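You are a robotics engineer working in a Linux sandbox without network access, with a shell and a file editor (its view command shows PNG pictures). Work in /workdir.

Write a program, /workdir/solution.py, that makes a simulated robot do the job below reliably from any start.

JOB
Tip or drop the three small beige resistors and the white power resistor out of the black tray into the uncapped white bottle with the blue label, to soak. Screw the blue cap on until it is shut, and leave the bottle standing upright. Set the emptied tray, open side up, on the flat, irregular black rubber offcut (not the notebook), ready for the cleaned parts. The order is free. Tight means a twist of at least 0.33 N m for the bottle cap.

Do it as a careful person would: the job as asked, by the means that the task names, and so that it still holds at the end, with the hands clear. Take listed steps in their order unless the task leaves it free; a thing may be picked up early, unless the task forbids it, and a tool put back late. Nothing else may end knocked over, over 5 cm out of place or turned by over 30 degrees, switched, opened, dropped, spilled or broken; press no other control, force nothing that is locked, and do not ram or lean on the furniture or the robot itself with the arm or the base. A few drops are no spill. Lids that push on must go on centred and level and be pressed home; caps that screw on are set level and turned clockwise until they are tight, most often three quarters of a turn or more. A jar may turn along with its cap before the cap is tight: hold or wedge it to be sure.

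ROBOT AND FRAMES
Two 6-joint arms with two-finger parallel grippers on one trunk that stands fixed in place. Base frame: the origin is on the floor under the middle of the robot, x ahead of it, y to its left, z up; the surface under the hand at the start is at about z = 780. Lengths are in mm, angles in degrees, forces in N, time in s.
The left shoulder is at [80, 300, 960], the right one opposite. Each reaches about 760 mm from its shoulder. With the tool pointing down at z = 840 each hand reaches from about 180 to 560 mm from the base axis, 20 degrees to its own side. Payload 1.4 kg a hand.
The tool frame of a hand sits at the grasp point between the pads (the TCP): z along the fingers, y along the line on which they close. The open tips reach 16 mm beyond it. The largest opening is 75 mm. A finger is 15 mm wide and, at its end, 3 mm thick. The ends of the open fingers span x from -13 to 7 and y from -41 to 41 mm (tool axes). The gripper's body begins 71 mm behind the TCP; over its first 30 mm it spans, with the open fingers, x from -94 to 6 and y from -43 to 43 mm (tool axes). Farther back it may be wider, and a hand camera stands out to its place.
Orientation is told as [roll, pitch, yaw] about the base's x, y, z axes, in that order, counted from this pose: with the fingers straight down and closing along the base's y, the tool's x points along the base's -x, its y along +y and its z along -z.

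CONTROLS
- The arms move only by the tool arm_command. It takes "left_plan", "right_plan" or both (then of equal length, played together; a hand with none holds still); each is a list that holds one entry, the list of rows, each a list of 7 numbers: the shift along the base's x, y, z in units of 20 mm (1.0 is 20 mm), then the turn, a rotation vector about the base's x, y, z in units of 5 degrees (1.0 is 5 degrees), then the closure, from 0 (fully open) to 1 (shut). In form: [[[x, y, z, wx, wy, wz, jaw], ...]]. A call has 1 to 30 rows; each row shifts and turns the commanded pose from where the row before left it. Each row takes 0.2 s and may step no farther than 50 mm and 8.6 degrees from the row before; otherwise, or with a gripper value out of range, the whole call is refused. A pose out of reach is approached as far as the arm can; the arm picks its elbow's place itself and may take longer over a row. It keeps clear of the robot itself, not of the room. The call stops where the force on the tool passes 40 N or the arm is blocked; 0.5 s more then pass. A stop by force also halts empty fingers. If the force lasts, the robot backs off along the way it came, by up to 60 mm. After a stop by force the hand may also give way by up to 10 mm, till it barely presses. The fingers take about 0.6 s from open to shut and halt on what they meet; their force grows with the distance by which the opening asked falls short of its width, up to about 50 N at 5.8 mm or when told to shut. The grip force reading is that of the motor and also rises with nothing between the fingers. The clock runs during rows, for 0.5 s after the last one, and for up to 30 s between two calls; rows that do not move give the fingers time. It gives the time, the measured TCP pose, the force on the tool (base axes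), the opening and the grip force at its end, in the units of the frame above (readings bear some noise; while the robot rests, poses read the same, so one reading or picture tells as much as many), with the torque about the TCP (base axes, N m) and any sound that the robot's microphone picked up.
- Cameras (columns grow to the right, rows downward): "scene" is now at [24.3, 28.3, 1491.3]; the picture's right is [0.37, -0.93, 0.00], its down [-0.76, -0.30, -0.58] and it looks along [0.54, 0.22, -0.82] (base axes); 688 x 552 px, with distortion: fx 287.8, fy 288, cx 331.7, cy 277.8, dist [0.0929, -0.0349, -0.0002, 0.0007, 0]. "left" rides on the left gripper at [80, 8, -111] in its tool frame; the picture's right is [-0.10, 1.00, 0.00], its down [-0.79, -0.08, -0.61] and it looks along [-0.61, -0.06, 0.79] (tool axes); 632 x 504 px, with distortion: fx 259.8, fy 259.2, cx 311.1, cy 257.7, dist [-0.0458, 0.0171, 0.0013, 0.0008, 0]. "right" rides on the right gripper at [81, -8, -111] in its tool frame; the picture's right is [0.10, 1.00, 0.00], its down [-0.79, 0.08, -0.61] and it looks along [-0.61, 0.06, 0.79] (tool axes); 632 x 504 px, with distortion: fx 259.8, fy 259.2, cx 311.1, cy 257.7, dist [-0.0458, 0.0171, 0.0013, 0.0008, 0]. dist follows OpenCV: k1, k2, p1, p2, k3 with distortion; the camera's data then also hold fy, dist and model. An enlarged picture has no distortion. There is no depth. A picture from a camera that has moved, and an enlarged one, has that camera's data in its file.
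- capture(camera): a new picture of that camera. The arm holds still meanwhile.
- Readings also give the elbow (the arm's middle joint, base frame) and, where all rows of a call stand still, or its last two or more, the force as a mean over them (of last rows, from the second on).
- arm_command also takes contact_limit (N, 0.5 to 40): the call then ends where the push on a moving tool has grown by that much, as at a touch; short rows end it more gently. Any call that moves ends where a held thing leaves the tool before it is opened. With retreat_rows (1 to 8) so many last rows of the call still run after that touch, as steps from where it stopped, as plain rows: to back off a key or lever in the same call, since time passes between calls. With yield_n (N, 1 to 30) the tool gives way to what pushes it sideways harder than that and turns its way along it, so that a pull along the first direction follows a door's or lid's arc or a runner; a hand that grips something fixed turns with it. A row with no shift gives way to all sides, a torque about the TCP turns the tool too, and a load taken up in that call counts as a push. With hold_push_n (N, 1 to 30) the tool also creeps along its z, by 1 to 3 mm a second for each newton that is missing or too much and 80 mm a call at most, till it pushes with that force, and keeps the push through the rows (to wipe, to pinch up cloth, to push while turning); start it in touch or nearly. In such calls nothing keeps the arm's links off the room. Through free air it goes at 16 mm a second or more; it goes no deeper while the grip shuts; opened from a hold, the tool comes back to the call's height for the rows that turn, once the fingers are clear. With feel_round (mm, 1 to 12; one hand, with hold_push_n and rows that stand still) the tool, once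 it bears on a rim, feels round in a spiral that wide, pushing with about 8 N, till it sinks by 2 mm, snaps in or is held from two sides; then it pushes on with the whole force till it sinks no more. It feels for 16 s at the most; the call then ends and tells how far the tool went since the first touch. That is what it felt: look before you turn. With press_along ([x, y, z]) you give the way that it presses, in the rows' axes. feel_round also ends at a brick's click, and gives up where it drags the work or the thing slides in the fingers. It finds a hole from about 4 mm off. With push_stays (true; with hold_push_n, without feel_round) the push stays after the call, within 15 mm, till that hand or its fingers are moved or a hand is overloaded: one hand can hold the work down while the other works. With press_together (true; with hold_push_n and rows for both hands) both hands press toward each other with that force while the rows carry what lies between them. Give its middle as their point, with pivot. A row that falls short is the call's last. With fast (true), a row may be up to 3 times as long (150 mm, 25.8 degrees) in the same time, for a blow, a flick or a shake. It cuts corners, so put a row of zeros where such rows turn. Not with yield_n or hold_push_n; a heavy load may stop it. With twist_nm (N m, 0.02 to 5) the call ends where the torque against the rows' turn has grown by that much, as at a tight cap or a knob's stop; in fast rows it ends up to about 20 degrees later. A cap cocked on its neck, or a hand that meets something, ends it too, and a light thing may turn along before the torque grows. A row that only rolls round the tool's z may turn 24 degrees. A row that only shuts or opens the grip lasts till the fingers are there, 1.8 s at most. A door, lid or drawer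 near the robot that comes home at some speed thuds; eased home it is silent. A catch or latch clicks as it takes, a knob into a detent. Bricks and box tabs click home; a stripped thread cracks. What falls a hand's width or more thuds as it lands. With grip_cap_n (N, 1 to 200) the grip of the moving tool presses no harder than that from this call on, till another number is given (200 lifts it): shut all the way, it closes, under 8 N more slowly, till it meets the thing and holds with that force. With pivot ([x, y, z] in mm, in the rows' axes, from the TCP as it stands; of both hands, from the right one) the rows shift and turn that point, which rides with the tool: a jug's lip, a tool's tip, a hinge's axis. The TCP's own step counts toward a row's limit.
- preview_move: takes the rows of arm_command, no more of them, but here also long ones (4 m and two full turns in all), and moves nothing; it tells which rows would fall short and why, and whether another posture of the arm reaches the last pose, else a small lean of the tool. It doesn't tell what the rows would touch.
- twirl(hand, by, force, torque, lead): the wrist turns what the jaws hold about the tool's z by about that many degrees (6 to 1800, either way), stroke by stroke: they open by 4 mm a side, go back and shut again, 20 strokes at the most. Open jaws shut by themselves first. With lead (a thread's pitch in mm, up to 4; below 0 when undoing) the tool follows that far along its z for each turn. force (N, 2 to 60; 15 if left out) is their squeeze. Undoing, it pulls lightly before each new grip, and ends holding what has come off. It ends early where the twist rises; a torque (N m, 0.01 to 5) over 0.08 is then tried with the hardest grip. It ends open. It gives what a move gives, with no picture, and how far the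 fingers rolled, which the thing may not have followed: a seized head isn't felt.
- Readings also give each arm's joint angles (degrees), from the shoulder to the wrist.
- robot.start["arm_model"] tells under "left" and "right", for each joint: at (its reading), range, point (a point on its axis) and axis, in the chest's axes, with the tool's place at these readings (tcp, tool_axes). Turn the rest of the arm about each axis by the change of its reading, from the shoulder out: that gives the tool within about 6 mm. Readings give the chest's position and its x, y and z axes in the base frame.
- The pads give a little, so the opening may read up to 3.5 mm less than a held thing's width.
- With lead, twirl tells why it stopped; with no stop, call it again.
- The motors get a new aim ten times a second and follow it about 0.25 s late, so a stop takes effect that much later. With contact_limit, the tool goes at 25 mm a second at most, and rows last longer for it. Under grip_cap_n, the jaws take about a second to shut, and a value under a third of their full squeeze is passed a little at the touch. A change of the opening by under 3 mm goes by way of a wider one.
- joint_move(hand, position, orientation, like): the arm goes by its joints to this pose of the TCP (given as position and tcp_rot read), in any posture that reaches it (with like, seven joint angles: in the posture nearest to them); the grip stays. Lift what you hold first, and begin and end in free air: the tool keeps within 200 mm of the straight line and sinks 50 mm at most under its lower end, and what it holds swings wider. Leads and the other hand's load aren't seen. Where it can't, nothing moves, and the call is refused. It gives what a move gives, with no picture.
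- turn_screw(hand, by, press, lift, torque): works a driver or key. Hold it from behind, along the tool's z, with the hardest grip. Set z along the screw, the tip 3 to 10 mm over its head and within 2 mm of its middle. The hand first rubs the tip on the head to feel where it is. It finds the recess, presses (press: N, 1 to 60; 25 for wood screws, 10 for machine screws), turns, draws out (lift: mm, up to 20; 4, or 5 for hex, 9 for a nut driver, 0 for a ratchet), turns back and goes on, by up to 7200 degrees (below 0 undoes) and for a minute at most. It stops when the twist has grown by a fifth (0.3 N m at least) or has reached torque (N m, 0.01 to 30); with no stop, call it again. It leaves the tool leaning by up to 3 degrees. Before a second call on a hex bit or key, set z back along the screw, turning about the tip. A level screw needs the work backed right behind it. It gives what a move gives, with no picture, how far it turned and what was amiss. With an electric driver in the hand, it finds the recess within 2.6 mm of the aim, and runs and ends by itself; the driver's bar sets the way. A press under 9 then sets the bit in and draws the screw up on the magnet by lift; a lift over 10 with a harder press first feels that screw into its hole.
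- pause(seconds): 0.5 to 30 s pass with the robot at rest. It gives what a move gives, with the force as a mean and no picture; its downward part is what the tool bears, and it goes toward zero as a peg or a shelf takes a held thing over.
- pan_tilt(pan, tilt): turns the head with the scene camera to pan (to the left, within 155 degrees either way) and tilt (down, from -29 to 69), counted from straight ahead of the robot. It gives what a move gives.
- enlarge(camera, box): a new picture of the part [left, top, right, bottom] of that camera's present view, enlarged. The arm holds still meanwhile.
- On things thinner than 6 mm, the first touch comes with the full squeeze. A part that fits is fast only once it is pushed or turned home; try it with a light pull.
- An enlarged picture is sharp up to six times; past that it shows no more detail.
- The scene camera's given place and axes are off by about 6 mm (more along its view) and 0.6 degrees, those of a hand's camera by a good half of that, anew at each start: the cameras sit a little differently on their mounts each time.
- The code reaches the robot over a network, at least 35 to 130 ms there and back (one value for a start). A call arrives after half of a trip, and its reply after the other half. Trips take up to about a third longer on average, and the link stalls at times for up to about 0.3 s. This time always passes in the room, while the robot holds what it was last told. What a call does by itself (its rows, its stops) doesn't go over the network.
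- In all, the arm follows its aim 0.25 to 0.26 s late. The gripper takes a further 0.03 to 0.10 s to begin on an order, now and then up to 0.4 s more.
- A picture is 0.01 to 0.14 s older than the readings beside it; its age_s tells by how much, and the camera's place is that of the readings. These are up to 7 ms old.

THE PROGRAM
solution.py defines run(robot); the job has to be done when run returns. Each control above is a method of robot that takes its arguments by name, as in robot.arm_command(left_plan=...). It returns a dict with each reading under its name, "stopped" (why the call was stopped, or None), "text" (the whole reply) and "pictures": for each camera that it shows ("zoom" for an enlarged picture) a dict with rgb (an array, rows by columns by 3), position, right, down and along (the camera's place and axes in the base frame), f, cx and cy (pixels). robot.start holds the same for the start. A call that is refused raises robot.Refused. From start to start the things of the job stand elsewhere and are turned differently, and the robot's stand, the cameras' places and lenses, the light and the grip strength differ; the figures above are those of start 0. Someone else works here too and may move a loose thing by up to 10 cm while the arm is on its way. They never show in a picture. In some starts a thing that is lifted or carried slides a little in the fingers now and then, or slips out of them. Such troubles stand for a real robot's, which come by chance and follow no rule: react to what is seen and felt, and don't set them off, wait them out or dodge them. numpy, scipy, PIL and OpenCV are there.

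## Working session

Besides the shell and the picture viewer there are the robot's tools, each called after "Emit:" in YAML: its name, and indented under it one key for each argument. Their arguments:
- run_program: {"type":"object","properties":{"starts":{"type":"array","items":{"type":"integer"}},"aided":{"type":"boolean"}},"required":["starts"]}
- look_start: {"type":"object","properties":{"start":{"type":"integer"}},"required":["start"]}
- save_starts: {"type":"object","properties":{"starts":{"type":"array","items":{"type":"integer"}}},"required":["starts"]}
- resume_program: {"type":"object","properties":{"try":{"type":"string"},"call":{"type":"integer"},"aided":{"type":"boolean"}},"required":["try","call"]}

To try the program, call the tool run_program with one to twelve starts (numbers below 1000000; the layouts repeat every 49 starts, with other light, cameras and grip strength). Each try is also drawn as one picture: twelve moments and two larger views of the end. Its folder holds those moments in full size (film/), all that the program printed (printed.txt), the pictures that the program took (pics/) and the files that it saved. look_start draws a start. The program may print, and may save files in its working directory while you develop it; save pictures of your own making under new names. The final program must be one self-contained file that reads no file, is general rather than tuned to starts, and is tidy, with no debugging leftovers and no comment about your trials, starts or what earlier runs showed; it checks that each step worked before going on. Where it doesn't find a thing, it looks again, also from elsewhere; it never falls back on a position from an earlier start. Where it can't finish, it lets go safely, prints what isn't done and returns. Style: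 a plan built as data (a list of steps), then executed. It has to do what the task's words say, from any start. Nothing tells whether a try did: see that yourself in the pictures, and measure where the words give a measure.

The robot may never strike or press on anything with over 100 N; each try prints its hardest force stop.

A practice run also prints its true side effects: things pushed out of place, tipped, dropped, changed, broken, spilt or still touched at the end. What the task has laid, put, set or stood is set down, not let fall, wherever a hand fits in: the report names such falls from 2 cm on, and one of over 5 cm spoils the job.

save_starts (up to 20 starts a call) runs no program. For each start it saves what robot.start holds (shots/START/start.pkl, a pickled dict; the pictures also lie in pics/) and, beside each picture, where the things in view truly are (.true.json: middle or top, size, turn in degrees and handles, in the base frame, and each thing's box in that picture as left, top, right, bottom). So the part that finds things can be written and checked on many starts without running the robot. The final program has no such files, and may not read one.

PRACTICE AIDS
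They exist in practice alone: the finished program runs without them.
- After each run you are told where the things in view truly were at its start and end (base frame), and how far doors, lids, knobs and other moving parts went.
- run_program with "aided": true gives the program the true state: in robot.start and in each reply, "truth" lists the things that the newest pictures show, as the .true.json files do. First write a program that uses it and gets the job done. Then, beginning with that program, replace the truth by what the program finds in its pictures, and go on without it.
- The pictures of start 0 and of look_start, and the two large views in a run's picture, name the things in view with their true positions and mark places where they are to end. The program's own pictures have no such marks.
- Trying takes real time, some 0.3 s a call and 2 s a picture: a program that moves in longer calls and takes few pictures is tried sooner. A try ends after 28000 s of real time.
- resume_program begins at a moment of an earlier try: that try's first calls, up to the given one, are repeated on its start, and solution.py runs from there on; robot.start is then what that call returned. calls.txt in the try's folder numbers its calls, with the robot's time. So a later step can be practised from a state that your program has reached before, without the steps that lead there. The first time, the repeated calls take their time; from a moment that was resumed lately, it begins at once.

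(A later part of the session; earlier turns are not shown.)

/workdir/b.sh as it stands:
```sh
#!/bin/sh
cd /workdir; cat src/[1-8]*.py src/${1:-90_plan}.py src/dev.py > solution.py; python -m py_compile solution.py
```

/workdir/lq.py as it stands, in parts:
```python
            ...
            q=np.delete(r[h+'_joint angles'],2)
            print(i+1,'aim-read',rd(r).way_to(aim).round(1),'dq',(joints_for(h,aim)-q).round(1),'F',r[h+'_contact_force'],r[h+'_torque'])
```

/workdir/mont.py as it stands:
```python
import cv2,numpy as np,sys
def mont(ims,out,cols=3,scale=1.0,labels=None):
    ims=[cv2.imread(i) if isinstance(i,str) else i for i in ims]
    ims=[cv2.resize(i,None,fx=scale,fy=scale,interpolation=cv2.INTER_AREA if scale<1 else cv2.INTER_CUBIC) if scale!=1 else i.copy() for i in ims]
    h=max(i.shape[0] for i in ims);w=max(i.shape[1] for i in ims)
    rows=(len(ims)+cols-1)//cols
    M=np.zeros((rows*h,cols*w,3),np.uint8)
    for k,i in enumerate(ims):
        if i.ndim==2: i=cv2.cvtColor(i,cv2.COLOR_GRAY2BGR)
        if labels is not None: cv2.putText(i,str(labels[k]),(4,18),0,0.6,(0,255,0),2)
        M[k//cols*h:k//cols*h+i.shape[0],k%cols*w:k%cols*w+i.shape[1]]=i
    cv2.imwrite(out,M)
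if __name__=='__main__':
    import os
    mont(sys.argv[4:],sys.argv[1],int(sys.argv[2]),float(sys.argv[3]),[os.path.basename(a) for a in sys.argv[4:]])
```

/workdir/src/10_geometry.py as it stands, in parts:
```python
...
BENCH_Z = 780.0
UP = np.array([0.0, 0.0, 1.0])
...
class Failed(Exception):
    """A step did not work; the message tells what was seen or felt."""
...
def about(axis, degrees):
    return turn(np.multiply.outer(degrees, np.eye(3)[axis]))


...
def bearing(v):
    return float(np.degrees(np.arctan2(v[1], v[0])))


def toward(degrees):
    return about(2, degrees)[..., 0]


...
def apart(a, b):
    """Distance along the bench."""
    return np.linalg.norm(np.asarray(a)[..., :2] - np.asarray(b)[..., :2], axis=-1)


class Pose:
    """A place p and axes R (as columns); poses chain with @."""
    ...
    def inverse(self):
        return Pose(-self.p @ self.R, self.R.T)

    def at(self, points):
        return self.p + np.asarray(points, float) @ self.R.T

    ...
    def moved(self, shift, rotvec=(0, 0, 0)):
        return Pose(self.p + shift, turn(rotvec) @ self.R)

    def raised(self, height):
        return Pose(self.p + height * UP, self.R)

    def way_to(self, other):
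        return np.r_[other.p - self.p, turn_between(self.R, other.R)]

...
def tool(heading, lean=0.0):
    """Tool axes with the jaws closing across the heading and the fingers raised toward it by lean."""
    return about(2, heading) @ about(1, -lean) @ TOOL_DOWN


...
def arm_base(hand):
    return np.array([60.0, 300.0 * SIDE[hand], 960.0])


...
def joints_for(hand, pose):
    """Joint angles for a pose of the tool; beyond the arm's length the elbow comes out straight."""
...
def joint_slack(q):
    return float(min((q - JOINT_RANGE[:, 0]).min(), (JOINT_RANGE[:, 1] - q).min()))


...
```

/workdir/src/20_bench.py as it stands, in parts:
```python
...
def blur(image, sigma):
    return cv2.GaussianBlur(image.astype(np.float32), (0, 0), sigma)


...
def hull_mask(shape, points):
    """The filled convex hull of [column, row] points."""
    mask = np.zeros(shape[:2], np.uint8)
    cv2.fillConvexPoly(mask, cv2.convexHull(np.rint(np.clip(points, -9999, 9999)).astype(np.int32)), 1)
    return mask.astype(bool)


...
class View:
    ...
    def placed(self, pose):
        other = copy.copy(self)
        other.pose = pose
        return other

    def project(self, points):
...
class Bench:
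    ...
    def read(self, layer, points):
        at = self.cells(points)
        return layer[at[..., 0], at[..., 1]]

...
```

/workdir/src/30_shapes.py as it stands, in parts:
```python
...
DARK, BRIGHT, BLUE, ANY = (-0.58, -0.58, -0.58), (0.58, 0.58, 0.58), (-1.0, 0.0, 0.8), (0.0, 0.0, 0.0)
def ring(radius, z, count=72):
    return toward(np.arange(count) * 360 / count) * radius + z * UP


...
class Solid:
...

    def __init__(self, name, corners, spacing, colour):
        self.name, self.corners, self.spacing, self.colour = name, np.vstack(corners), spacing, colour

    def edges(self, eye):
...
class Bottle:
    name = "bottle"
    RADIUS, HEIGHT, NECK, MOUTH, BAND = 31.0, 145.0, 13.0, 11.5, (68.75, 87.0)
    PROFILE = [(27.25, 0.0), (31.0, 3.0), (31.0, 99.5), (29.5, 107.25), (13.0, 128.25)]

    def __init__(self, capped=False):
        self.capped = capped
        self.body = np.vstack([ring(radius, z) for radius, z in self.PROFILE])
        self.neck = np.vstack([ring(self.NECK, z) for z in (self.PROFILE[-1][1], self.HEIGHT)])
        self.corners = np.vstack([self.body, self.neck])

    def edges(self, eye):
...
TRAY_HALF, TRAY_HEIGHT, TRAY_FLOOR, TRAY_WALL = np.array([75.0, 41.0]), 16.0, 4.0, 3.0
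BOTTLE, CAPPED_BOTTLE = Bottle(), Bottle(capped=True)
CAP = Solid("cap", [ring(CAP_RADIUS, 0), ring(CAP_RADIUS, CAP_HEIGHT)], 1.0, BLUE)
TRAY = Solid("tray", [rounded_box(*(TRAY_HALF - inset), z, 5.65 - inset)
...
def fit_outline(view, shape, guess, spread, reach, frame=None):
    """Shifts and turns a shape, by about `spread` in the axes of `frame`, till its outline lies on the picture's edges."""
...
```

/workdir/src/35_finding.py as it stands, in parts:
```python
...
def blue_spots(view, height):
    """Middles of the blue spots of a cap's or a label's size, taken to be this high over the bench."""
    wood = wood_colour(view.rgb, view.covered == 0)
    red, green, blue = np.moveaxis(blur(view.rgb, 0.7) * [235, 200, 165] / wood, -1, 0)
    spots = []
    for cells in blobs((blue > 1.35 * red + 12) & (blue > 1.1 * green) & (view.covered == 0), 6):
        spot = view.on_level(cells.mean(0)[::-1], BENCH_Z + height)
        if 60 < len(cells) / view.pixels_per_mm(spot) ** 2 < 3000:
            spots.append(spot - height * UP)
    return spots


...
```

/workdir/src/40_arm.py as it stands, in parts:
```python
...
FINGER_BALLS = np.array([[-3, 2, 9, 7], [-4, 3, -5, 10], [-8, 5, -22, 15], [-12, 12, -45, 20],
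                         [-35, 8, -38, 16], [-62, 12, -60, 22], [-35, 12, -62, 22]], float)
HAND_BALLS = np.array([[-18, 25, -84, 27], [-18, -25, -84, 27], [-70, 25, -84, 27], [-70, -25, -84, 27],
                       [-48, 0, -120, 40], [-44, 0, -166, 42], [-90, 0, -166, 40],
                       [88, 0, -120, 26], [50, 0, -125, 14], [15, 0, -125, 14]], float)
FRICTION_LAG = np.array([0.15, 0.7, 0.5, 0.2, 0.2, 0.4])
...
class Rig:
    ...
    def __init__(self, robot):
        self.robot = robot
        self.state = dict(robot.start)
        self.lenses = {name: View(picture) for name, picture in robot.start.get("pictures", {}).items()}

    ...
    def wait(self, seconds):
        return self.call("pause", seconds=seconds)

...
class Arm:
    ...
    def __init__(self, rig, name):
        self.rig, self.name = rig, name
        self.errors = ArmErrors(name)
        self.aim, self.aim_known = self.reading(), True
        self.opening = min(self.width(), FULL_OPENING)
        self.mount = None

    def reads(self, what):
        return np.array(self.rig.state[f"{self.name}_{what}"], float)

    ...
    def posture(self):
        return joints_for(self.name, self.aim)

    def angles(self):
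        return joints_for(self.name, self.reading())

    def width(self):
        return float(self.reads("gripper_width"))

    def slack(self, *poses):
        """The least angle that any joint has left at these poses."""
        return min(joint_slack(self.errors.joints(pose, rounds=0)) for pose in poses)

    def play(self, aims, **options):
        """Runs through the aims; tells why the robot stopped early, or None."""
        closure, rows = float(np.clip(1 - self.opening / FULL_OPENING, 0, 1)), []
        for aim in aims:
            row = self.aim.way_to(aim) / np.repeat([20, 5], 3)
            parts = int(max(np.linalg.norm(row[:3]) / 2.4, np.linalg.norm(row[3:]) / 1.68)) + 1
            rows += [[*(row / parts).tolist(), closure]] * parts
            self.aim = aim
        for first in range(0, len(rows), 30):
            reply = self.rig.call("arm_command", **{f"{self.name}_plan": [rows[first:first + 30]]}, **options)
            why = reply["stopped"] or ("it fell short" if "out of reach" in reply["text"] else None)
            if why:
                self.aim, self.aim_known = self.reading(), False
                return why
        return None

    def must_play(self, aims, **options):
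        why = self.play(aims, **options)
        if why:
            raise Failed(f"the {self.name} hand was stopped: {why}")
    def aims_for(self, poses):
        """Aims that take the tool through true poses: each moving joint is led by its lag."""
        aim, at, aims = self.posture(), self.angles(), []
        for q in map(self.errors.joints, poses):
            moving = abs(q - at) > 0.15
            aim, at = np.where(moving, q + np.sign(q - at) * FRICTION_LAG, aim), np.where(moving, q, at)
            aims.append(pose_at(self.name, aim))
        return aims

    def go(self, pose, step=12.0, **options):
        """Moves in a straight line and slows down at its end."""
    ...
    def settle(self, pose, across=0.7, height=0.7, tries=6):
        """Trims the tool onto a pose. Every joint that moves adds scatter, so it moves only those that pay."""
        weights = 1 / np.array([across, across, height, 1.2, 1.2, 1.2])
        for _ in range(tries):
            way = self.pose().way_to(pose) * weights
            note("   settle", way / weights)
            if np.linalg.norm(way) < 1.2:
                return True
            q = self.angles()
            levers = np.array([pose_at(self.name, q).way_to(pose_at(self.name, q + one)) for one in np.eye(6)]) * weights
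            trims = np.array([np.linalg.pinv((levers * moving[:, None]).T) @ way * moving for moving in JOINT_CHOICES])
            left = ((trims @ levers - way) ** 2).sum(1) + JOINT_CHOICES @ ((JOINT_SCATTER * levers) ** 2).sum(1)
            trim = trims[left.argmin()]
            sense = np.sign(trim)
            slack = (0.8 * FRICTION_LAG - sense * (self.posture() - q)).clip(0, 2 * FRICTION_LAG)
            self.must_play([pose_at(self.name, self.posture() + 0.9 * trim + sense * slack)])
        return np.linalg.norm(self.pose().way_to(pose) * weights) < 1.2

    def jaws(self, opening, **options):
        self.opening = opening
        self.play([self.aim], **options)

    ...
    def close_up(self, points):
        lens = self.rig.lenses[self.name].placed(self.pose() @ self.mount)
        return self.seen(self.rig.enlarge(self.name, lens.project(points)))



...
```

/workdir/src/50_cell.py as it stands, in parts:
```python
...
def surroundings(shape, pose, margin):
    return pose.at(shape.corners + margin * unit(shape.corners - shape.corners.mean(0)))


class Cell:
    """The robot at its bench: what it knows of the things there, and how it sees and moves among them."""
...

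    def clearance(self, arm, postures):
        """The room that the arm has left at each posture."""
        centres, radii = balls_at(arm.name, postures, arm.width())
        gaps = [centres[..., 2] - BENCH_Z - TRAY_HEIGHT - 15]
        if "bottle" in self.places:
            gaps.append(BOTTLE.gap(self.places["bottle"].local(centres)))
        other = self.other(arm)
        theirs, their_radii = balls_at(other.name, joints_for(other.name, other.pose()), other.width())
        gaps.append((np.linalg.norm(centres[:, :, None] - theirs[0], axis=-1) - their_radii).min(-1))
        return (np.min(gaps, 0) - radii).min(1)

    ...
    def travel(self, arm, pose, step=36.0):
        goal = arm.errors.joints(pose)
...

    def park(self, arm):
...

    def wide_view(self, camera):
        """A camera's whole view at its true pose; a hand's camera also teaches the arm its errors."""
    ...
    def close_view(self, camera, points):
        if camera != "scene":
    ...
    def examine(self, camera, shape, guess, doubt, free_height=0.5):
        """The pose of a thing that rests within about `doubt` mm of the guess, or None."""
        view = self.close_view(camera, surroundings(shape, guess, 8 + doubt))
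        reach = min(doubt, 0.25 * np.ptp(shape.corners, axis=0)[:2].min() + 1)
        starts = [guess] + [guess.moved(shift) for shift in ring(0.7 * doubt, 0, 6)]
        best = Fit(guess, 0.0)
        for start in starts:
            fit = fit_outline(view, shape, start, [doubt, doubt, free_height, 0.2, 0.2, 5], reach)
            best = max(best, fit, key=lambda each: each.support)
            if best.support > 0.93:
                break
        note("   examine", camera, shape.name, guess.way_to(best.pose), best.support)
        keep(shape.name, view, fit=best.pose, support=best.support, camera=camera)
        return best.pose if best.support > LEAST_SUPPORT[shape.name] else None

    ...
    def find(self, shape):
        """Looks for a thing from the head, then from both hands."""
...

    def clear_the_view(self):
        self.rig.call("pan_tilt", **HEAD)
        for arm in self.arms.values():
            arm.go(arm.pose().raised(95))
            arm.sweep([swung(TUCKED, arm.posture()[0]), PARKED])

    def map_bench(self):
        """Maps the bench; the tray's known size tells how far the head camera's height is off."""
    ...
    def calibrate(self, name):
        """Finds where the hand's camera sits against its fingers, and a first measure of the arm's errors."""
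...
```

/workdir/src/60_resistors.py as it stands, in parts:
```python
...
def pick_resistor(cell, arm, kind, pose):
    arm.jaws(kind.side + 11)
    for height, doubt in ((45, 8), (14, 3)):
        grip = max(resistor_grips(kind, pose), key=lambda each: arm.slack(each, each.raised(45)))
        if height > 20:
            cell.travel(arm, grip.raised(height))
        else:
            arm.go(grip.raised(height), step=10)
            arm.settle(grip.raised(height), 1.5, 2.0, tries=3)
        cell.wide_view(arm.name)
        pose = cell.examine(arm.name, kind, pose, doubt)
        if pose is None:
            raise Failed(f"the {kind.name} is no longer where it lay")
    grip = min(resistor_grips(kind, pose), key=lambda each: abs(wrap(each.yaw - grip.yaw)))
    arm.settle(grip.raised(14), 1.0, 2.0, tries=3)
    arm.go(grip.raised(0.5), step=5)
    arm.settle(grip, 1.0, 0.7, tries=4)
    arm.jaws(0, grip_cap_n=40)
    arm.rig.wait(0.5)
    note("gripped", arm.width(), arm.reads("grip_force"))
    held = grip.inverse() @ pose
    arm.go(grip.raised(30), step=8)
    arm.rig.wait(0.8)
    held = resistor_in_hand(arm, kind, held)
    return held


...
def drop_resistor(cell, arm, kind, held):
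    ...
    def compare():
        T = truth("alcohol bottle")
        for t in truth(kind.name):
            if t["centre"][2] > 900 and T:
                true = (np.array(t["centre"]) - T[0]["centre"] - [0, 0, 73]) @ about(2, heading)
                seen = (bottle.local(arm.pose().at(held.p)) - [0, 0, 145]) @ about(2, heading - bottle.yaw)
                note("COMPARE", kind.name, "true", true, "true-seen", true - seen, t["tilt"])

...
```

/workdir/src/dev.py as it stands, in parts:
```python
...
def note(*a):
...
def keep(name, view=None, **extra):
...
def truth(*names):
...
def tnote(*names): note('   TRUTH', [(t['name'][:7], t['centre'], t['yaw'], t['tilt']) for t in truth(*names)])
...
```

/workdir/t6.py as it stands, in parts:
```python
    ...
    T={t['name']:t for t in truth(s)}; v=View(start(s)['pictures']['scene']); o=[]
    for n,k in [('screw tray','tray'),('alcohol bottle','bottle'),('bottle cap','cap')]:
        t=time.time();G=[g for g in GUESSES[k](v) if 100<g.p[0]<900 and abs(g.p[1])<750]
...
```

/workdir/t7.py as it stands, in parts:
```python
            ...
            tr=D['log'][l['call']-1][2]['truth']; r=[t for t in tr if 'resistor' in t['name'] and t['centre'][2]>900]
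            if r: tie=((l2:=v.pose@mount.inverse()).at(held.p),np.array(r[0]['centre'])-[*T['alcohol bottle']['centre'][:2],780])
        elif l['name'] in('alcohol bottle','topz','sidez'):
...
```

```bash
cd /workdir && python - <<'E'
s=open('src/30_shapes.py').read()
s=s.replace("31.0, 145.0, 13.0, 11.5, (68.75, 87.0)","30.9, 145.0, 12.55, 11.2, (72.6, 90.35)").replace("[(27.25, 0.0), (31.0, 3.0), (31.0, 99.5), (29.5, 107.25), (13.0, 128.25)]","[(27.25, 0.0), (30.6, 3.0), (30.6, 100.6), (30.15, 104.8), (28.7, 107.9), (NECK, 128.6)]")
s=s.replace('''    def __init__(self, name, corners, spacing, colour):
        self.name, self.corners, self.spacing, self.colour = name, np.vstack(corners), spacing, colour
''','''    def __init__(self, name, corners, spacing, colour, is_round=False):
        self.name, self.corners, self.spacing, self.colour = name, np.vstack(corners), spacing, colour
        self.is_round = is_round
''').replace('''    name = "bottle"
''','''    name, is_round = "bottle", True
''').replace("1.0, BLUE)","1.0, BLUE, is_round=True)")
open('src/30_shapes.py','w').write(s)
s=open('src/35_finding.py').read()
s=s.replace("blur(view.rgb, 0.7)","blur(view.rgb, 0.5)").replace("(blue > 1.35 * red + 12) & (blue > 1.1 * green)","(blue > 1.1 * red + 6) & (blue > green)")
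open('src/35_finding.py','w').write(s)
s=open('src/40_arm.py').read()
s=s.replace('''0, 1)), []
        for aim in aims:''','''0, 1)), []
        before, late_aim = self.angles(), joints_for(self.name, [self.aim, *aims][-5:][0])
        for aim in aims:''').replace('''                return why
        return None
''','''                return why
        sense = np.sign(self.posture() - late_aim)
        droop = np.clip(self.posture() - self.angles() - sense * FRICTION_LAG, -1.5, 1.5)
        self.droop += 0.6 * (droop - self.droop) * ((self.angles() - before) * sense > 0.2)
        return None
''').replace("q + np.sign(q - at) * FRICTION_LAG","q + self.droop + np.sign(q - at) * FRICTION_LAG").replace("sense * (self.posture() - q))","sense * (self.posture() - self.droop - q))")
s=s.replace("        self.mount = None\n","        self.droop = np.zeros(6)\n        self.mount = None\n")
open('src/40_arm.py','w').write(s)
s=open('src/50_cell.py').read()
s=s.replace("free_height, 0.2, 0.2, 5]","free_height, 0.2, 0.2, 0 if shape.is_round else 5]")
s=s.replace('''    def clear_the_view(self):''','''    def look_at(self, arm, shape, guess, doubt):
        self.wide_view(arm.name)
        pose = self.examine(arm.name, shape, guess, doubt)
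        if pose is None:
            raise Failed(f"the {shape.name} is no longer seen where it was")
        return pose

    def room_at(self, arm, *poses):
        return self.clearance(arm, [joints_for(arm.name, pose) for pose in poses], low_things=False).min()

    def take(self, arm, shape, pose, grip, depth, width):
        """Comes down on a thing, looking twice on the way, and shuts on it; `grip` is the tool's pose on the thing."""
        self.travel(arm, (pose @ grip).raised(depth + 35))
        pose = self.look_at(arm, shape, pose, 10)
        arm.go((pose @ grip).raised(depth + 6))
        arm.settle((pose @ grip).raised(depth + 6), 1.5, 2.0, tries=3)
        pose = self.look_at(arm, shape, pose, 4)
        arm.settle((pose @ grip).raised(depth + 6), 1.0, 2.0, tries=3)
        arm.go((pose @ grip).raised(1.0), step=5)
        arm.settle(pose @ grip, 1.0, 0.8, tries=4)
        if np.linalg.norm(arm.pose().p - (pose @ grip).p) > 3.5:
            raise Failed(f"the fingers did not get down beside the {shape.name}")
        arm.jaws(0, grip_cap_n=40)
        note("gripped", shape.name, arm.width(), arm.reads("grip_force"), arm.pose().way_to(pose @ grip))
        if abs(arm.width() + 1 - width) > 2:
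            raise Failed(f"the fingers shut to {arm.width():.0f} mm instead of holding the {shape.name}")
        return pose

    def clear_the_view(self):''')
s=s.replace('''    def clearance(self, arm, postures):''','''    def clearance(self, arm, postures, low_things=True):''').replace("gaps = [centres[..., 2] - BENCH_Z - TRAY_HEIGHT - 15]","gaps = [centres[..., 2] - BENCH_Z - TRAY_HEIGHT - 15] if low_things else []")
open('src/50_cell.py','w').write(s)
E
cat > src/x8.py <<'E'
def run(robot):
    cell=Cell(robot); cell.clear_the_view(); cell.map_bench(); rig=cell.rig
    bottle=cell.find(BOTTLE); cap=cell.find(CAP)
    cell.calibrate('right'); cell.calibrate('left'); arm=cell.arms['left']; hold=cell.arms['right']
    arm.jaws(45)
    best=None
    for lean in (0,10,20,30):
        for h in range(0,360,15):
            R=tool(h,lean); g=Pose(cap.p+UP*(2+16*np.cos(np.radians(lean))+5*np.sin(np.radians(lean)))-toward(h)*(2+8*np.sin(np.radians(lean))),R)
            sl=arm.slack(g,g.raised(50))
            if sl<6: continue
            sc=min(cell.room_at(arm,g,g.raised(25),g.raised(50)),25)+.3*min(sl,25)-.4*lean
            if best is None or sc>best[0]: best=(sc,g,lean,h)
    note('best',best)
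    _,g,lean,h=best
    grip=cap.inverse()@g
    cap=cell.take(arm,CAP,cap,grip,14,31)
    held=arm.pose().inverse()@cap; held.p[1]=0
    arm.go(arm.pose().raised(50))
    def in_hand(held):
        view = arm.close_up(surroundings(CAP, arm.pose() @ held, 10)).placed(arm.mount)
        fit = fit_outline(view, CAP, held, [2, 0.5, 1, 0.5, 3, 0], 3)
        note("   in hand", arm.width(), fit.pose.p, held.way_to(fit.pose), fit.support)
        keep("held", view, fit=fit.pose, support=fit.support, shape='cap'); return fit.pose
    rig.wait(.8); held=in_hand(held)
    over=lambda z,yaw: Pose(bottle.at([0,0,145+z]),about(2,yaw))@held.inverse()
    yaw=max(range(0,360,10),key=lambda y: arm.slack(over(40,y),over(-10,y)))
    cell.travel(arm,over(35,yaw),25)
    bottle=cell.look_at(arm,BOTTLE,bottle,8)
    arm.go(over(12,yaw)); 
    def compare():
        T={t['name']:np.array(t['centre']) for t in truth('bottle')}
        true=T['bottle cap']-T['alcohol bottle']-[0,0,80]; seen=arm.pose().at(held.p)-bottle.at([0,0,145])
        note('COMPARE true',true,'true-seen',true-seen); tnote('bottle')
    for k in range(4):
        arm.settle(over(5,yaw),.5,1.5)
        cell.wide_view('left'); v=arm.close_up(surroundings(BOTTLE,bottle,8)); v.covered=v.covered|hull_mask(v.rgb.shape,v.project(surroundings(CAP,arm.pose()@held,1.5)))
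        f=fit_outline(v,BOTTLE,Pose(bottle.p),[3,3,1,.2,.2,0],3); keep('bottle',v,fit=f.pose,support=f.support); note('bottle',bottle.way_to(f.pose),f.support); bottle=f.pose
        held=in_hand(held); compare()
        if apart(arm.pose().p,over(5,yaw).p)<.8: break
    for z in (0,-4,-8,-12):
        arm.go(over(z,yaw),step=3); note('z',z,arm.pose().way_to(over(0,yaw)),arm.reads('contact_force')); compare()
    keep('head',cell.close_view('scene',bottle.at(ring(50,135))))
    arm.go(arm.pose().raised(.5))
    arm.jaws(46); tnote('bottle'); arm.go(arm.pose().raised(35)); cell.wide_view('left'); keep('seat',arm.close_up(bottle.at(ring(45,130)))); tnote('bottle')
    cell.places['bottle']=bottle
    cell.park(arm)
    hd=bearing(bottle.p-arm_base('right'))
    H=lambda back: Pose(b2.at([0,0,88])-toward(hd)*back+UP*.3*back,tool(hd,72))
    b2=bottle
    cell.travel(hold,H(90))
    for back,doubt in [(90,10),(45,5),(0,4),(0,3)]:
        hold.go(H(back),step=8); hold.settle(H(back),.8,2,tries=3); rig.wait(.8)
        v=hold.close_up(surroundings(BOTTLE,b2,8)); f=fit_outline(v,CAPPED_BOTTLE,b2,[doubt]*3+[.5,.5,0],doubt); keep('capped',v,fit=f.pose,support=f.support); note('side',b2.way_to(f.pose),f.support); b2=f.pose
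    hold.jaws(68); hold.jaws(0,grip_cap_n=6); tnote('bottle'); hold.jaws(0,grip_cap_n=35); note('held',hold.width()); tnote('bottle')
    cell.wide_view('scene'); keep('head',cell.close_view('scene',bottle.at(ring(180,50))))
    S=lambda h,z=0: Pose(bottle.at([0,0,151+z])-toward(h)*1.5,tool(h))
    hs=np.arange(-180,180,10); sl=np.array([arm.slack(S(h),S(h,25)) for h in hs]); rm=np.array([cell.clearance(arm,[joints_for('left',S(h,0))]) for h in hs] if not cell.places.pop('bottle') else [cell.room_at(arm,S(h)) for h in hs]); cell.places['bottle']=bottle
    note('hs',hs); note('slack',sl.round()); note('room',rm.round())
    sc=np.minimum(sl*3,rm); i=max(range(len(hs)-6),key=lambda i:sc[i:i+7].min()); h1,h0=hs[i],hs[i+6]
    cell.travel(arm,S(h0,30)); cell.wide_view('left'); bottle=cell.examine('left',CAPPED_BOTTLE,bottle,4) or bottle
    arm.go(S(h0),step=6)
    note('SCREW')
    for k in range(12):
        arm.settle(S(h0),.8,1); arm.jaws(0,grip_cap_n=200); note('grip',arm.width(),arm.reads('grip_force'),arm.reads('torque').tolist())
        for h in np.linspace(h0,h1,5)[1:]:
            arm.go(S(h,-1),step=15); note('  T',arm.reads('torque').tolist(),hold.reads('torque').tolist(),'lag',(arm.posture()-arm.angles())[5]); tnote('bottle')
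            if abs(arm.reads('torque')[2])>.8: break
        else:
            arm.jaws(45); arm.go(S(h0),step=20); continue
        break
    keep('capped',hold.close_up(bottle.at(ring(50,135))))
    arm.go(arm.pose().moved(0,[0,0,.5])); arm.jaws(48); arm.go(arm.pose().raised(30)); cell.park(arm)
    hold.jaws(75); hold.go(H(80)); cell.wide_view('scene'); tnote('bottle')
E
./b.sh x8
```

```text
(no output)
```

Emit:
run_program:
  starts: [37]
  aided: true

```text
start 37: the program ran to its end; ended at 201 s after 142 calls; force stops 0; side effects: alcohol is still touched; alcohol/cap is still touched; picture: runs/011_start37/film.png
truly, at the start (base frame, mm): small resistor middle [480.0, -123.0, 788.0], turned 153.0 degrees; alcohol bottle middle [382.0, 211.0, 852.0], turned 95.0 degrees; small resistor middle [469.0, -145.0, 788.0], turned 153.0 degrees; small resistor middle [446.0, -190.0, 788.0], turned 153.0 degrees; power resistor middle [458.0, -167.0, 789.0], turned 153.0 degrees; screw tray middle [460.0, -163.0, 788.0], turned 153.0 degrees; antistatic rubber offcut middle [405.0, 14.0, 781.0], turned -90.0 degrees; bottle cap middle [470.0, 160.0, 787.0], turned -90.0 degrees; nine volt battery middle [660.0, -194.0, 804.0], turned -102.0 degrees; marker pen middle [645.0, 146.0, 789.0], turned 28.0 degrees; blackened fuse middle [620.0, -500.0, 783.0], turned 10.0 degrees; empty antistatic bag middle [450.0, 0.0, 784.0], turned -52.0 degrees; notebook middle [720.0, 336.0, 786.0], turned -77.0 degrees; glass fuse middle [630.0, -600.0, 783.0], turned -20.0 degrees; lithium cell middle [797.0, -333.0, 794.0], turned -86.0 degrees; cross screwdriver middle [730.0, -64.0, 795.0], turned -28.0 degrees
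truly, at the end (base frame, mm): alcohol bottle middle [382.0, 212.0, 853.0], turned 94.0 degrees; screw tray middle [460.0, -163.0, 788.0], turned 153.0 degrees; antistatic rubber offcut middle [405.0, 14.0, 781.0], turned -90.0 degrees; bottle cap middle [383.0, 212.0, 924.0], turned -144.0 degrees; empty antistatic bag middle [450.0, 0.0, 784.0], turned -52.0 degrees; marker pen middle [645.0, 146.0, 789.0], turned 28.0 degrees; notebook middle [720.0, 336.0, 786.0], turned -77.0 degrees; pliers middle [723.0, 54.0, 788.0], turned 18.0 degrees; cross screwdriver middle [730.0, -64.0, 795.0], turned -28.0 degrees
^^^^^^^^^^^^^^^^^^^^^^^^^^^^^^^^^
  File "solution.py", line 841, in must_play
    raise Failed(f"the {self.name} hand was stopped: {why}")
<run_path>.Failed: the left hand was stopped: it fell short
```

```bash
cd /workdir && cut -c1-260 runs/011_start37/say.txt | grep -vE "match|settle|route" | sed 's/\.0\b//g' | head -170; python lv.py 11
```

```text
[2]    go [-0.3  0.4  1.4 -0.1 -0.3  0.2]
[4]    go [ 0.6 -0.4 -0.1 -0.   0.2 -0.1]
[15]    examine scene tray [-1.8 -0.9  0.3 -0.  -0.1  3.1] 0.94
[16]    examine scene tray [-1.9  0.8  3.2 -0.1 -0.  -0. ] 1
[18]    examine scene bottle [ -0.8 -18.4  -0.    0.   -0.    0. ] 0.04
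[19]    examine scene bottle [ 1.1 -0.9  0.2 -0.2 -0.   0. ] 0.8
[19] found bottle <[381.1 202.1 780.2] x[1, 0, 0] z[-0, 0, 1]>
[21]    examine scene cap [-2.7 -1.4 -0.   0.   0.   0. ] 0.81
[21] found cap <[468.8 150.3 780. ] x[1, 0, -0] z[0, -0, 1]>
[25] tips right [ 0.   0.1 -0.2  0.4 -0.  -0.7] 0.42
[29] tips right [-0.   0.1 -0.2  0.5 -0.  -0.9] 0.59
[32]    fix right [  1.1 -10.2   2.8  -0.7   0.3   0.9]
[35]    fix right [ 0.2 -0.7  0.4  0.2 -0.3  0.6]
[38]    fix right [-0.4  2.3 -3.2 -0.3 -0.1 -0.4]
[44] tips left [ 0.4  0.6 -0.2 -0.1  0.   0. ] 0.31
[48] tips left [ 0.4  0.7 -0.2 -0.1  0.  -0. ] 0.36
[51]    fix left [ -2.6 -10.8   6.1  -1.6  -4.7   0.7]
[54]    fix left [0.2 0.5 0.5 0.6 0.3 0.1]
[57]    fix left [-0.1 -4.3 -2.4 -0.2 -0.3  0. ]
[59] best (30.58925372701817, <[468.8 152.3 798. ] x[0, 1, 0] z[0, 0, -1]>, 0, 270)
[62]    fix left [-1.4  3.   1.2  0.2  0.3  0.3]
[63]    examine left cap [ 0.3 -1.2 -0.9 -0.  -0.  -0. ] 0.98
[64]    go [ 1.7  1.5  1.1 -0.1 -0.3  0.4]
[67]    fix left [-0.7  0.3  0.2  0.   0.1 -0. ]
[68]    examine left cap [-0.1 -0.5 -1.   0.  -0.   0. ] 0.93
[72]    go [ 1.3 -1.8  0.3 -0.4 -0.2  0.5]
[77] gripped cap 29.7 35.9 [-0.7  0.  -0.2  0.2  0.3  0.1]
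[78]    go [-5.4  2.8  0.9  0.2  0.8  0.1]
[80]    in hand 29.7 [-0.8  0.2 17.7] [ 1.1  0.2 -0.5  0.  -1.9 -0. ] 1
[83]    fix left [ 2.7 -0.9  2.3 -0.2  0.2  0.1]
[84]    examine left bottle [ 0.5 -1.2  0.2 -0.2  0.1 -0. ] 0.76
[85]    go [ 1.2 -1.   5.8 -0.1 -0.7  0.2]
[89]    fix left [-0.3  0.1  0.3  0.  -0.1 -0.1]
[90] bottle [-0.1  0.5  0.1  0.2 -0.  -0. ] 0.92
[91]    in hand 29.7 [-0.8  0.2 17.6] [ 0.   0.  -0.1  0.  -1.  -0. ] 0.85
[91] COMPARE true [0. 0. 7.] true-seen [0.6 0.3 2.1]
[91]    TRUTH [('alcohol', [382, 211, 852], 95, 0), ('bottle ', [382, 211, 939], -130, 2)]
[92]    go [-0.1  0.  -1.7  0.4  0.  -0.2]
[92] z 0 [-0.1  0.  -1.7  0.4  0.  -0.2] [ 2.9 -0.3  0.2]
[92] COMPARE true [0. 0. 4.] true-seen [-0.1  0.1  2.3]
[92]    TRUTH [('alcohol', [382, 211, 852], 95, 0), ('bottle ', [382, 211, 936], -130, 2)]
[93]    go [ 0.3  0.8  1.1 -0.   0.1 -0.3]
[93] z -4 [ 0.3  0.8  5.1 -0.   0.1 -0.3] [1.6 0.1 0.4]
[93] COMPARE true [ 0. -1. -3.] true-seen [ 0.2 -0.2  2.1]
[93]    TRUTH [('alcohol', [382, 211, 852], 95, 0), ('bottle ', [382, 210, 929], -129, 3)]
[94]    go [-0.3 -0.2 -0.6 -0.1 -0.1  0. ]
[94] z -8 [-0.3 -0.2  7.4 -0.1 -0.1  0. ] [ 0.1 -1.4  3.1]
[94] COMPARE true [ 0. -1. -5.] true-seen [-0.3 -1.2  2.4]
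[94]    TRUTH [('alcohol', [382, 211, 852], 95, 0), ('bottle ', [382, 210, 927], -130, 3)]
[95]    go [-0.2  0.1 -1.7  0.2 -0.1  0.2]
[95] z -12 [-0.1  0.1 10.3  0.2 -0.1  0.2] [ 0.6 -0.9  2.6]
[95] COMPARE true [ 0. -1. -9.] true-seen [-0.1 -0.8  1.3]
[95]    TRUTH [('alcohol', [382, 210, 853], 94, 1), ('bottle ', [382, 209, 924], -130, 1)]
[97]    go [ 0.   0.   0.5 -0.1  0.1 -0. ]
[98]    TRUTH [('alcohol', [383, 212, 852], 94, 0), ('bottle ', [383, 212, 924], -130, 0)]
[99]    go [-1.2 -0.6 -1.4  0.   0.6  0. ]
[101]    fix left [-0.4 -1.9 -0.2  0.   0.  -0.2]
[102]    TRUTH [('alcohol', [383, 212, 852], 94, 0), ('bottle ', [383, 212, 924], -130, 0)]
[107]    go [-0.4  0.   1.5  0.1 -0.  -0.1]
[109] side [-0.6  2.6 -0.7  0.   0.1  0. ] 0.92
[110]    go [-1.8 -1.7 -3.7 -0.4  0.4  0. ]
[115] side [ 0.6  0.3  0.8 -0.2 -0.   0. ] 0.84
[116]    go [ 1.3 -1.3 -3.2 -0.1  0.1 -0.6]
[119] side [ 0.1 -0.  -0.9  0.1  0.   0. ] 0.86
[120]    go [-1.  -0.9 -1.2 -0.3 -0.   0.2]
[123] side [-0.3  0.3 -0.1  0.   0.1  0. ] 0.88
[125]    TRUTH [('alcohol', [382, 212, 852], 94, 0), ('bottle ', [382, 212, 924], -130, 0)]
[126] held 61.6
[126]    TRUTH [('alcohol', [382, 212, 852], 94, 0), ('bottle ', [382, 212, 924], -130, 0)]
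[128] hs [-180 -170 -160 -150 -140 -130 -120 -110 -100  -90  -80  -70  -60  -50  -40  -30  -20  -10    0   10   20   30   40   50   60   70   80   90  100  110  120  130  140  150  160  170]
[128] slack [-46. -34. -23. -12.  -1.   9.  12.  11.  11.  10.  10.   9.   8.   8.   7.   7.   7.   7.   7.   8.   8.   9.  10.  10.  11.  12.  12.  13.  11.   0. -11. -22. -33. -44. -56. -57.]
[128] room [-22. -18. -20. -24. -25. -22. -21. -24. -24. -19. -17. -22. -25. -24. -20. -18. -18. -15. -11. -10.  -8.  -5.  -1.  -5.  -6.  -1.  -2.  -5.  -7. -10. -14. -16. -17. -18. -23. -25.]
[131]    fix left [3.  2.3 1.8 0.1 0.3 0.2]
[132]    examine left bottle [ 0.2  1.1  0.  -0.   0.  -0. ] 0.17
[133]    go [-3.   0.4 -1.2  0.1  0.8 -0.2]
[133] SCREW
[140] grip 29.4 52 [-0.09, -0.1, 0]
[141]    go [-0.1 -0.5 -1.  -0.5 -0.3 -4.1]
[141]   T [-0.04, -0.05, 0.09] [-0.01, 0.01, 0.02] lag -5
[141]    TRUTH [('alcohol', [382, 213, 853], 94, 0), ('bottle ', [382, 213, 924], -141, 0)]
[142]   >> arm_command None ['left hand out of reach, approached as far as the arm can: row 3 (row 3: the arm would meet the other arm; short by 1 mm and 4 degrees)']
[142] Traceback (most recent call last):
  File "solution.py", line 1346, in run
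    try: _run(Logged(robot))
         ~~~~^^^^^^^^^^^^^^^
  File "solution.py", line 1307, in run
    arm.go(S(h,-1),step=15); note('  T',arm.reads('torque').tolist(),hold.reads('torque').tolist(),'lag',(arm.posture()-arm.angles())[5]); tnote('bottle')
    ~~~~~~^^^^^^^^^^^^^^^^^
  File "solution.py", line 859, in go
    self.must_play(self.aims_for([start.part_way(pose, share) for share in eased(count, 3)]), **options)
    ~~~~~~~~~~~~~~^^^^^^^^^^^^^^^^^^^^^^^^^^^^^^^^^^^^^^^^^^^^^^^^^^^^^^^^^^^^^^^^^^^^^^^^^^^^^^^^^^^^^^
  File "solution.py", line 841, in must_play
    raise Failed(f"the {self.name} hand was stopped: {why}")
<run_path>.Failed: the left hand was stopped: it fell short

0:scene 1:map 2:map 3:map 4:map 5:map 6:map 7:map 8:scene 9:tray 10:tray 11:scene 12:bottle 13:bottle 14:scene 15:cap 16:tips 17:tips 18:wide 19:wide 20:wide 21:tips 22:tips 23:wide 24:wide 25:wide 26:wide 27:cap 28:wide 29:cap 30:held 31:wide 32:bottle 33:wide 34:bottle 35:held 36:head 37:wide 38:seat 39:capped 40:capped 41:capped 42:capped 43:scene 44:head 45:wide 46:bottle
```

```bash
cd /workdir && python lv.py 11 3 0.8 29 34 35 38 41 43 44 45 46; ls runs/011_start37 runs/011_start37/film
```

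```text
runs/011_start37:
calls.txt
film
film.png
log.pkl
pics
printed.txt
say.txt
solution.py

runs/011_start37/film:
00_0s.png
01_19s.png
02_22s.png
03_38s.png
04_56s.png
05_74s.png
06_91s.png
07_110s.png
08_130s.png
09_157s.png
10_175s.png
11_201s.png
```

View /workdir/v/a.png

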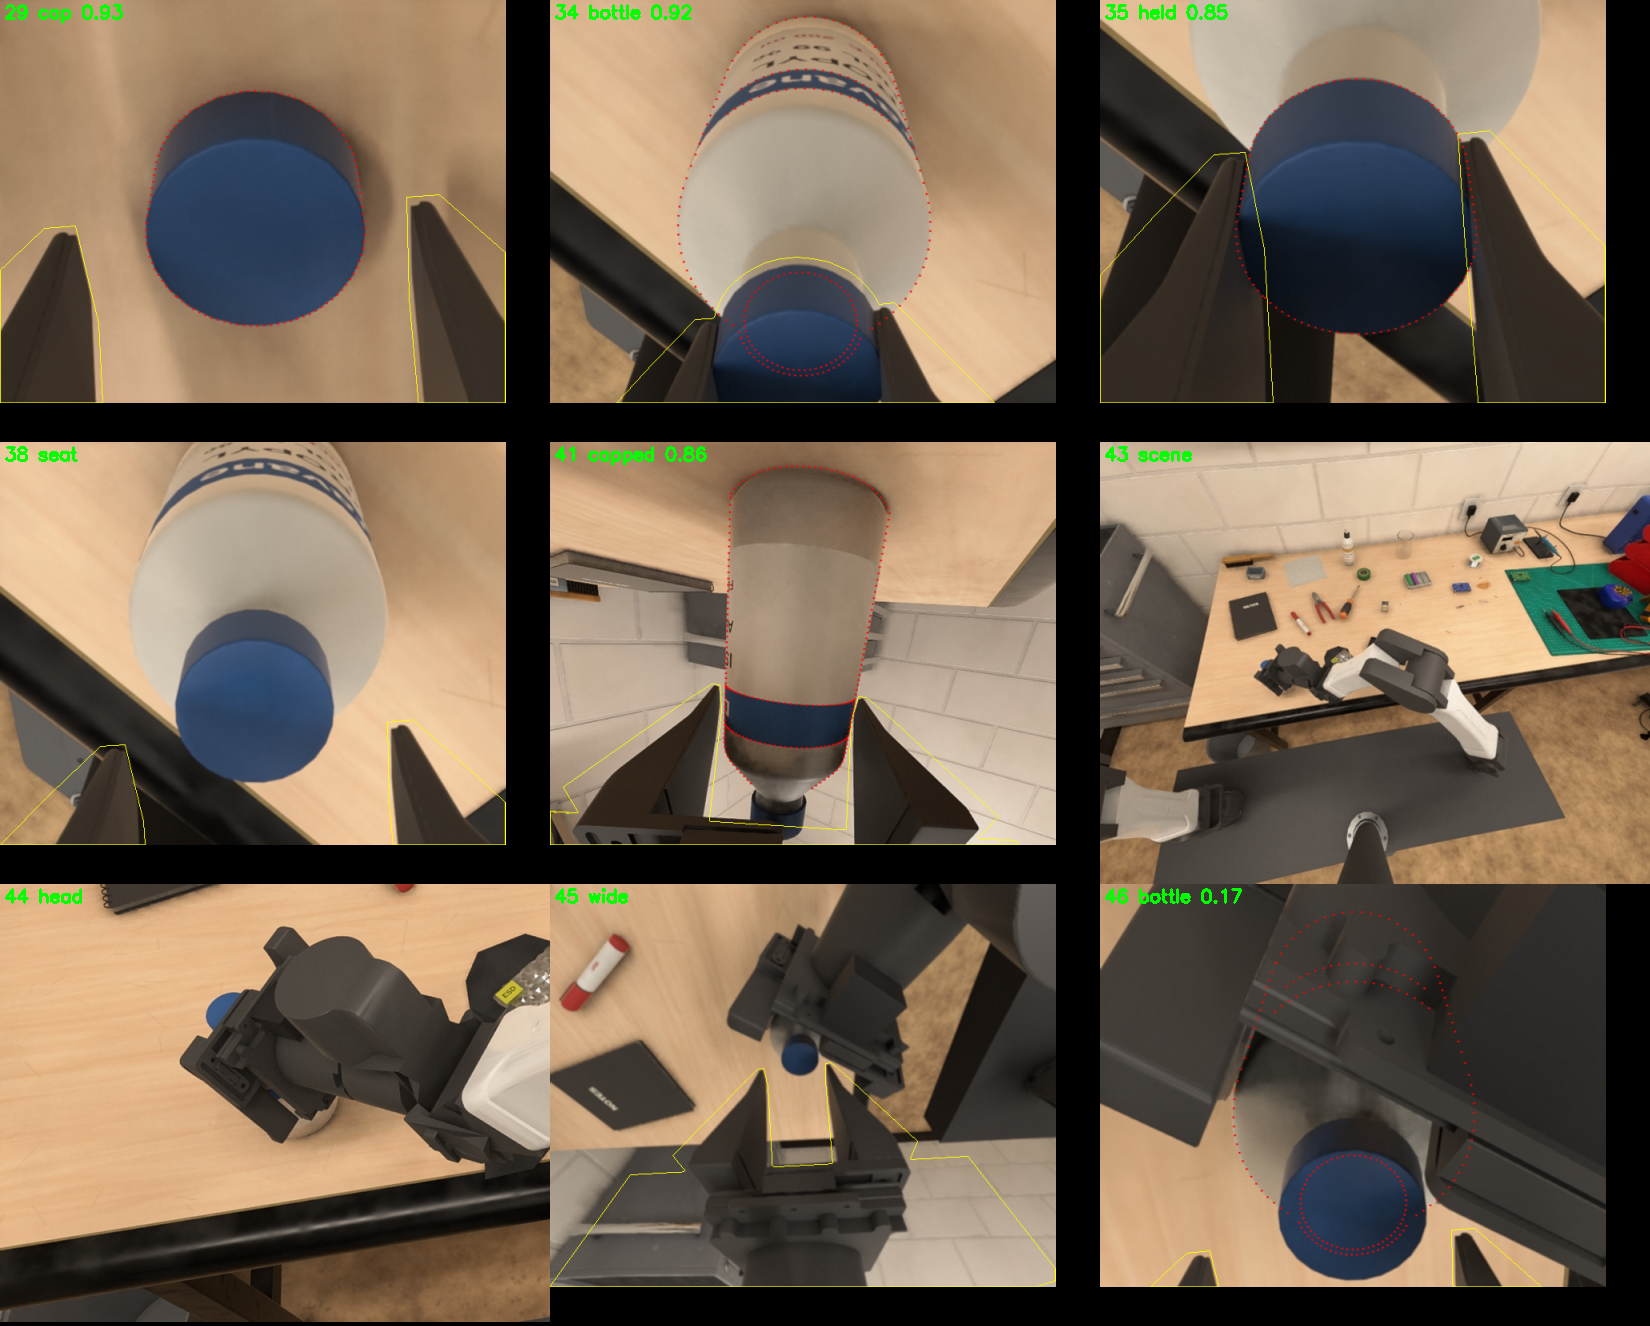

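View /workdir/runs/011_start37/film.png

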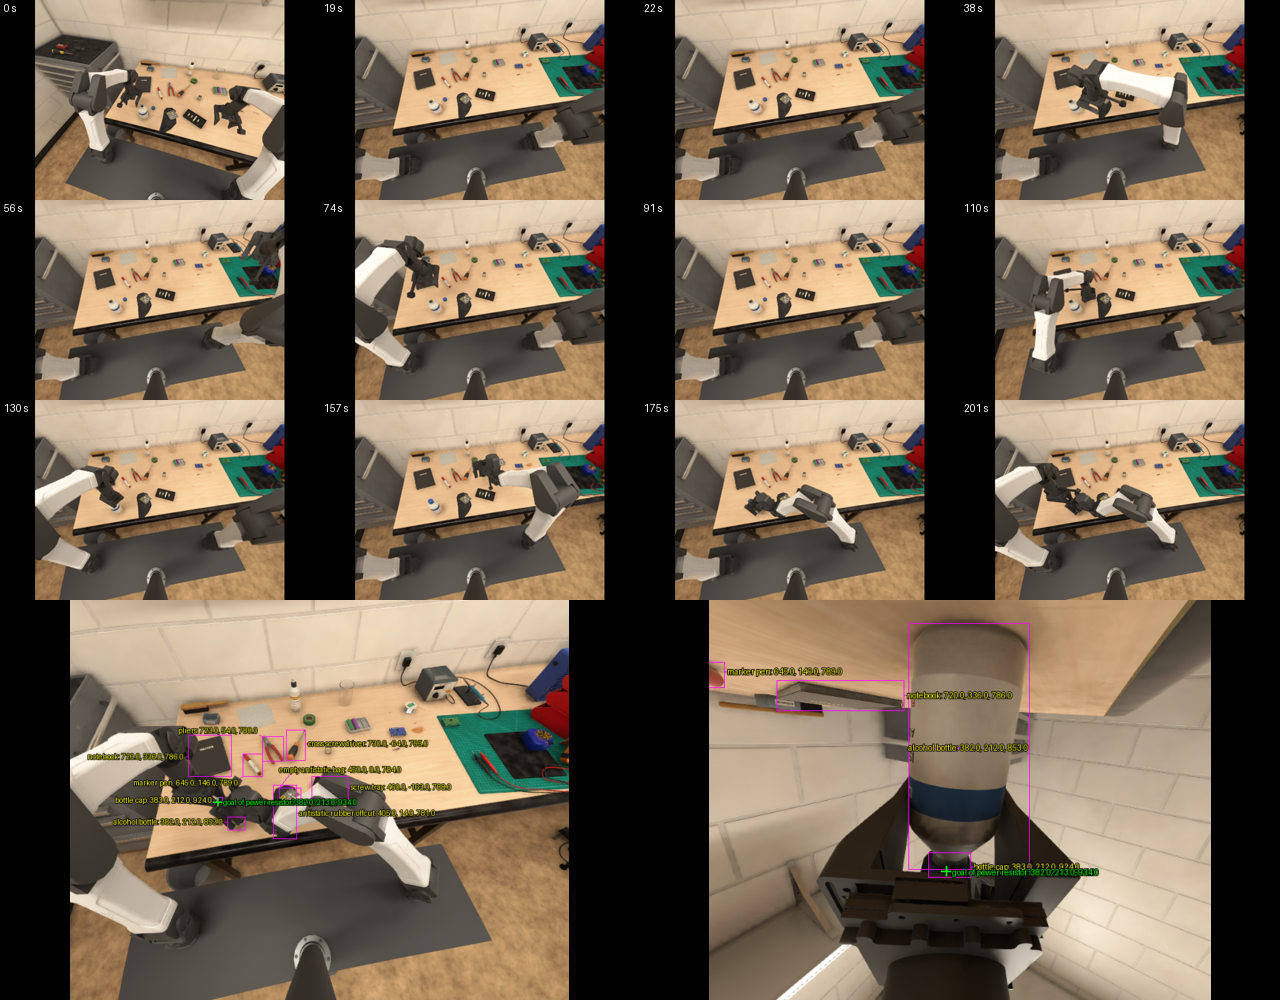

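```bash
cd /workdir && cat > t8.py <<'E'
from lv import *
def hand(P,op):
    f=FINGER_BALLS+[0,op/2,0,0];b=np.vstack([f,f*[1,-1,1,1],HAND_BALLS]);return P.at(b[:,:3]),b[:,3]
hs=np.arange(40,321,20);print(' '*14,hs)
for hl,hz,back in [(72,88,0),(72,82,7),(80,92,7),(86,98,7)]:
    H=hand(Pose([-back,0,hz],tool(0,hl)),61)
    for l in (0,20,30,45):
        o=[]
        for h in hs:
            R=tool(h,l);S=hand(Pose([0,0,144]-R@[-2,0,8],R),45)
            o.append((np.linalg.norm(S[0][:,None]-H[0],axis=-1)-S[1][:,None]-H[1]).min())
        print(hl,hz,back,'lean %2d'%l,np.array(o).round().astype(int))
print('slack left arm; rel heading',np.arange(-120,61,15))
for r in (240,300,380,460,520,560):
  for l in (30,40):
    print(r,l,np.array([joint_slack(joints_for('left',Pose(arm_base('left')+[r,0,-36]-tool(h,l)@[-2,0,8],tool(h,l)))) for h in range(-120,61,15)]).round().astype(int))
print('holder',np.arange(-30,61,15))
for r in (400,450,520,600,680,720,760):
    print(r,np.array([joint_slack(joints_for('right',Pose(arm_base('right')+[r,0,-88]-7*toward(h),tool(h,80)))) for h in range(-30,61,15)]).round().astype(int))
E
python t8.py; python - <<'E'
import cv2
from mont import mont
a=cv2.imread('/workdir/runs/011_start37/film/03_38s.png');b=cv2.imread('/workdir/runs/011_start37/film/05_74s.png');print(a.shape)
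mont([cv2.resize(a[170:320,200:400],None,fx=3,fy=3,interpolation=2),cv2.resize(b[130:280,130:330],None,fx=3,fy=3,interpolation=2)],'/workdir/v/a.png',2,1)
E
```

```text
               [ 40  60  80 100 120 140 160 180 200 220 240 260 280 300 320]
72 88 0 lean  0 [ -5 -10 -15 -18 -22 -15 -22 -16 -22 -15 -22 -18 -15 -10  -5]
72 88 0 lean 20 [-13 -14 -11 -15 -10  -9  -5   4  -5  -9 -10 -15 -11 -14 -13]
72 88 0 lean 30 [-19 -13 -18 -16  -8  -5   2   7   2  -5  -8 -16 -18 -13 -19]
72 88 0 lean 45 [-23 -25 -26 -16 -10  -2   2   7   2  -2 -10 -16 -26 -25 -23]
72 82 7 lean  0 [  2  -1  -6 -10 -13  -9 -14 -10 -14  -9 -13 -10  -6  -1   2]
72 82 7 lean 20 [-4 -6 -3 -6 -1  0  4 12  4  0 -1 -6 -3 -6 -4]
72 82 7 lean 30 [-10  -6 -10  -7  -1   3   9  15   9   3  -1  -7 -10  -6 -10]
72 82 7 lean 45 [-17 -18 -17  -8  -3   6   9  15   9   6  -3  -8 -17 -18 -17]
80 92 7 lean  0 [ 9  6  3 -2 -7 -9 -9 -7 -9 -9 -7 -2  3  6  9]
80 92 7 lean 20 [ 6  4  5  4  6  9 11 17 11  9  6  4  5  4  6]
80 92 7 lean 30 [ 0  2  0  2  6  9 11 18 11  9  6  2  0  2  0]
80 92 7 lean 45 [-8 -9 -7 -5  6  9 12 18 12  9  6 -5 -7 -9 -8]
86 98 7 lean  0 [11 11  8  2 -2 -5 -5 -2 -5 -5 -2  2  8 11 11]
86 98 7 lean 20 [10 11 13 11 11 11 14 21 14 11 11 11 13 11 10]
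86 98 7 lean 30 [ 7 10  8  6 11 11 14 21 14 11 11  6  8 10  7]
86 98 7 lean 45 [ 0 -1 -3  0 10 11 14 21 14 11 10  0 -3 -1  0]
slack left arm; rel heading [-120 -105  -90  -75  -60  -45  -30  -15    0   15   30   45   60]
240 30 [-15  -1  14  25  33  40  39  37  37  37  39  40  33]
240 40 [-23 -11   5  22  34  37  32  29  28  29  32  37  34]
300 30 [-14   1  17  27  36  44  49  47  46  47  49  44  36]
300 40 [-21  -7   9  26  40  46  40  37  36  37  40  46  40]
380 30 [-12   3  13  24  35  44  51  55  56  55  51  44  35]
380 40 [-19  -5   9  25  41  54  56  52  51  52  56  54  41]
460 30 [-29 -19   0  15  28  38  45  50  52  50  45  38  28]
460 40 [-36 -29  -4  17  35  50  61  67  69  67  61  50  35]
520 30 [-27 -21 -14  -8  14  28  37  42  44  42  37  28  14]
520 40 [-33 -26 -17  -8  26  43  55  61  63  61  55  43  26]
560 30 [-26 -19 -12  -8  -8  -8  14  23  25  23  14  -8  -8]
560 40 [-32 -24 -15  -8  -8  28  41  48  50  48  41  28  -8]
holder [-30 -15   0  15  30  45  60]
400 [17  8  5  8 17 23 10]
450 [22 15 12 15 22 26 11]
520 [31 24 22 24 31 29 14]
600 [42 36 34 36 42 31 16]
680 [49 50 48 50 49 31 -8]
720 [27 40 44 40 27 -8 -8]
760 [-8  8 17  8 -8 -8 -8]
(400, 640, 3)
```

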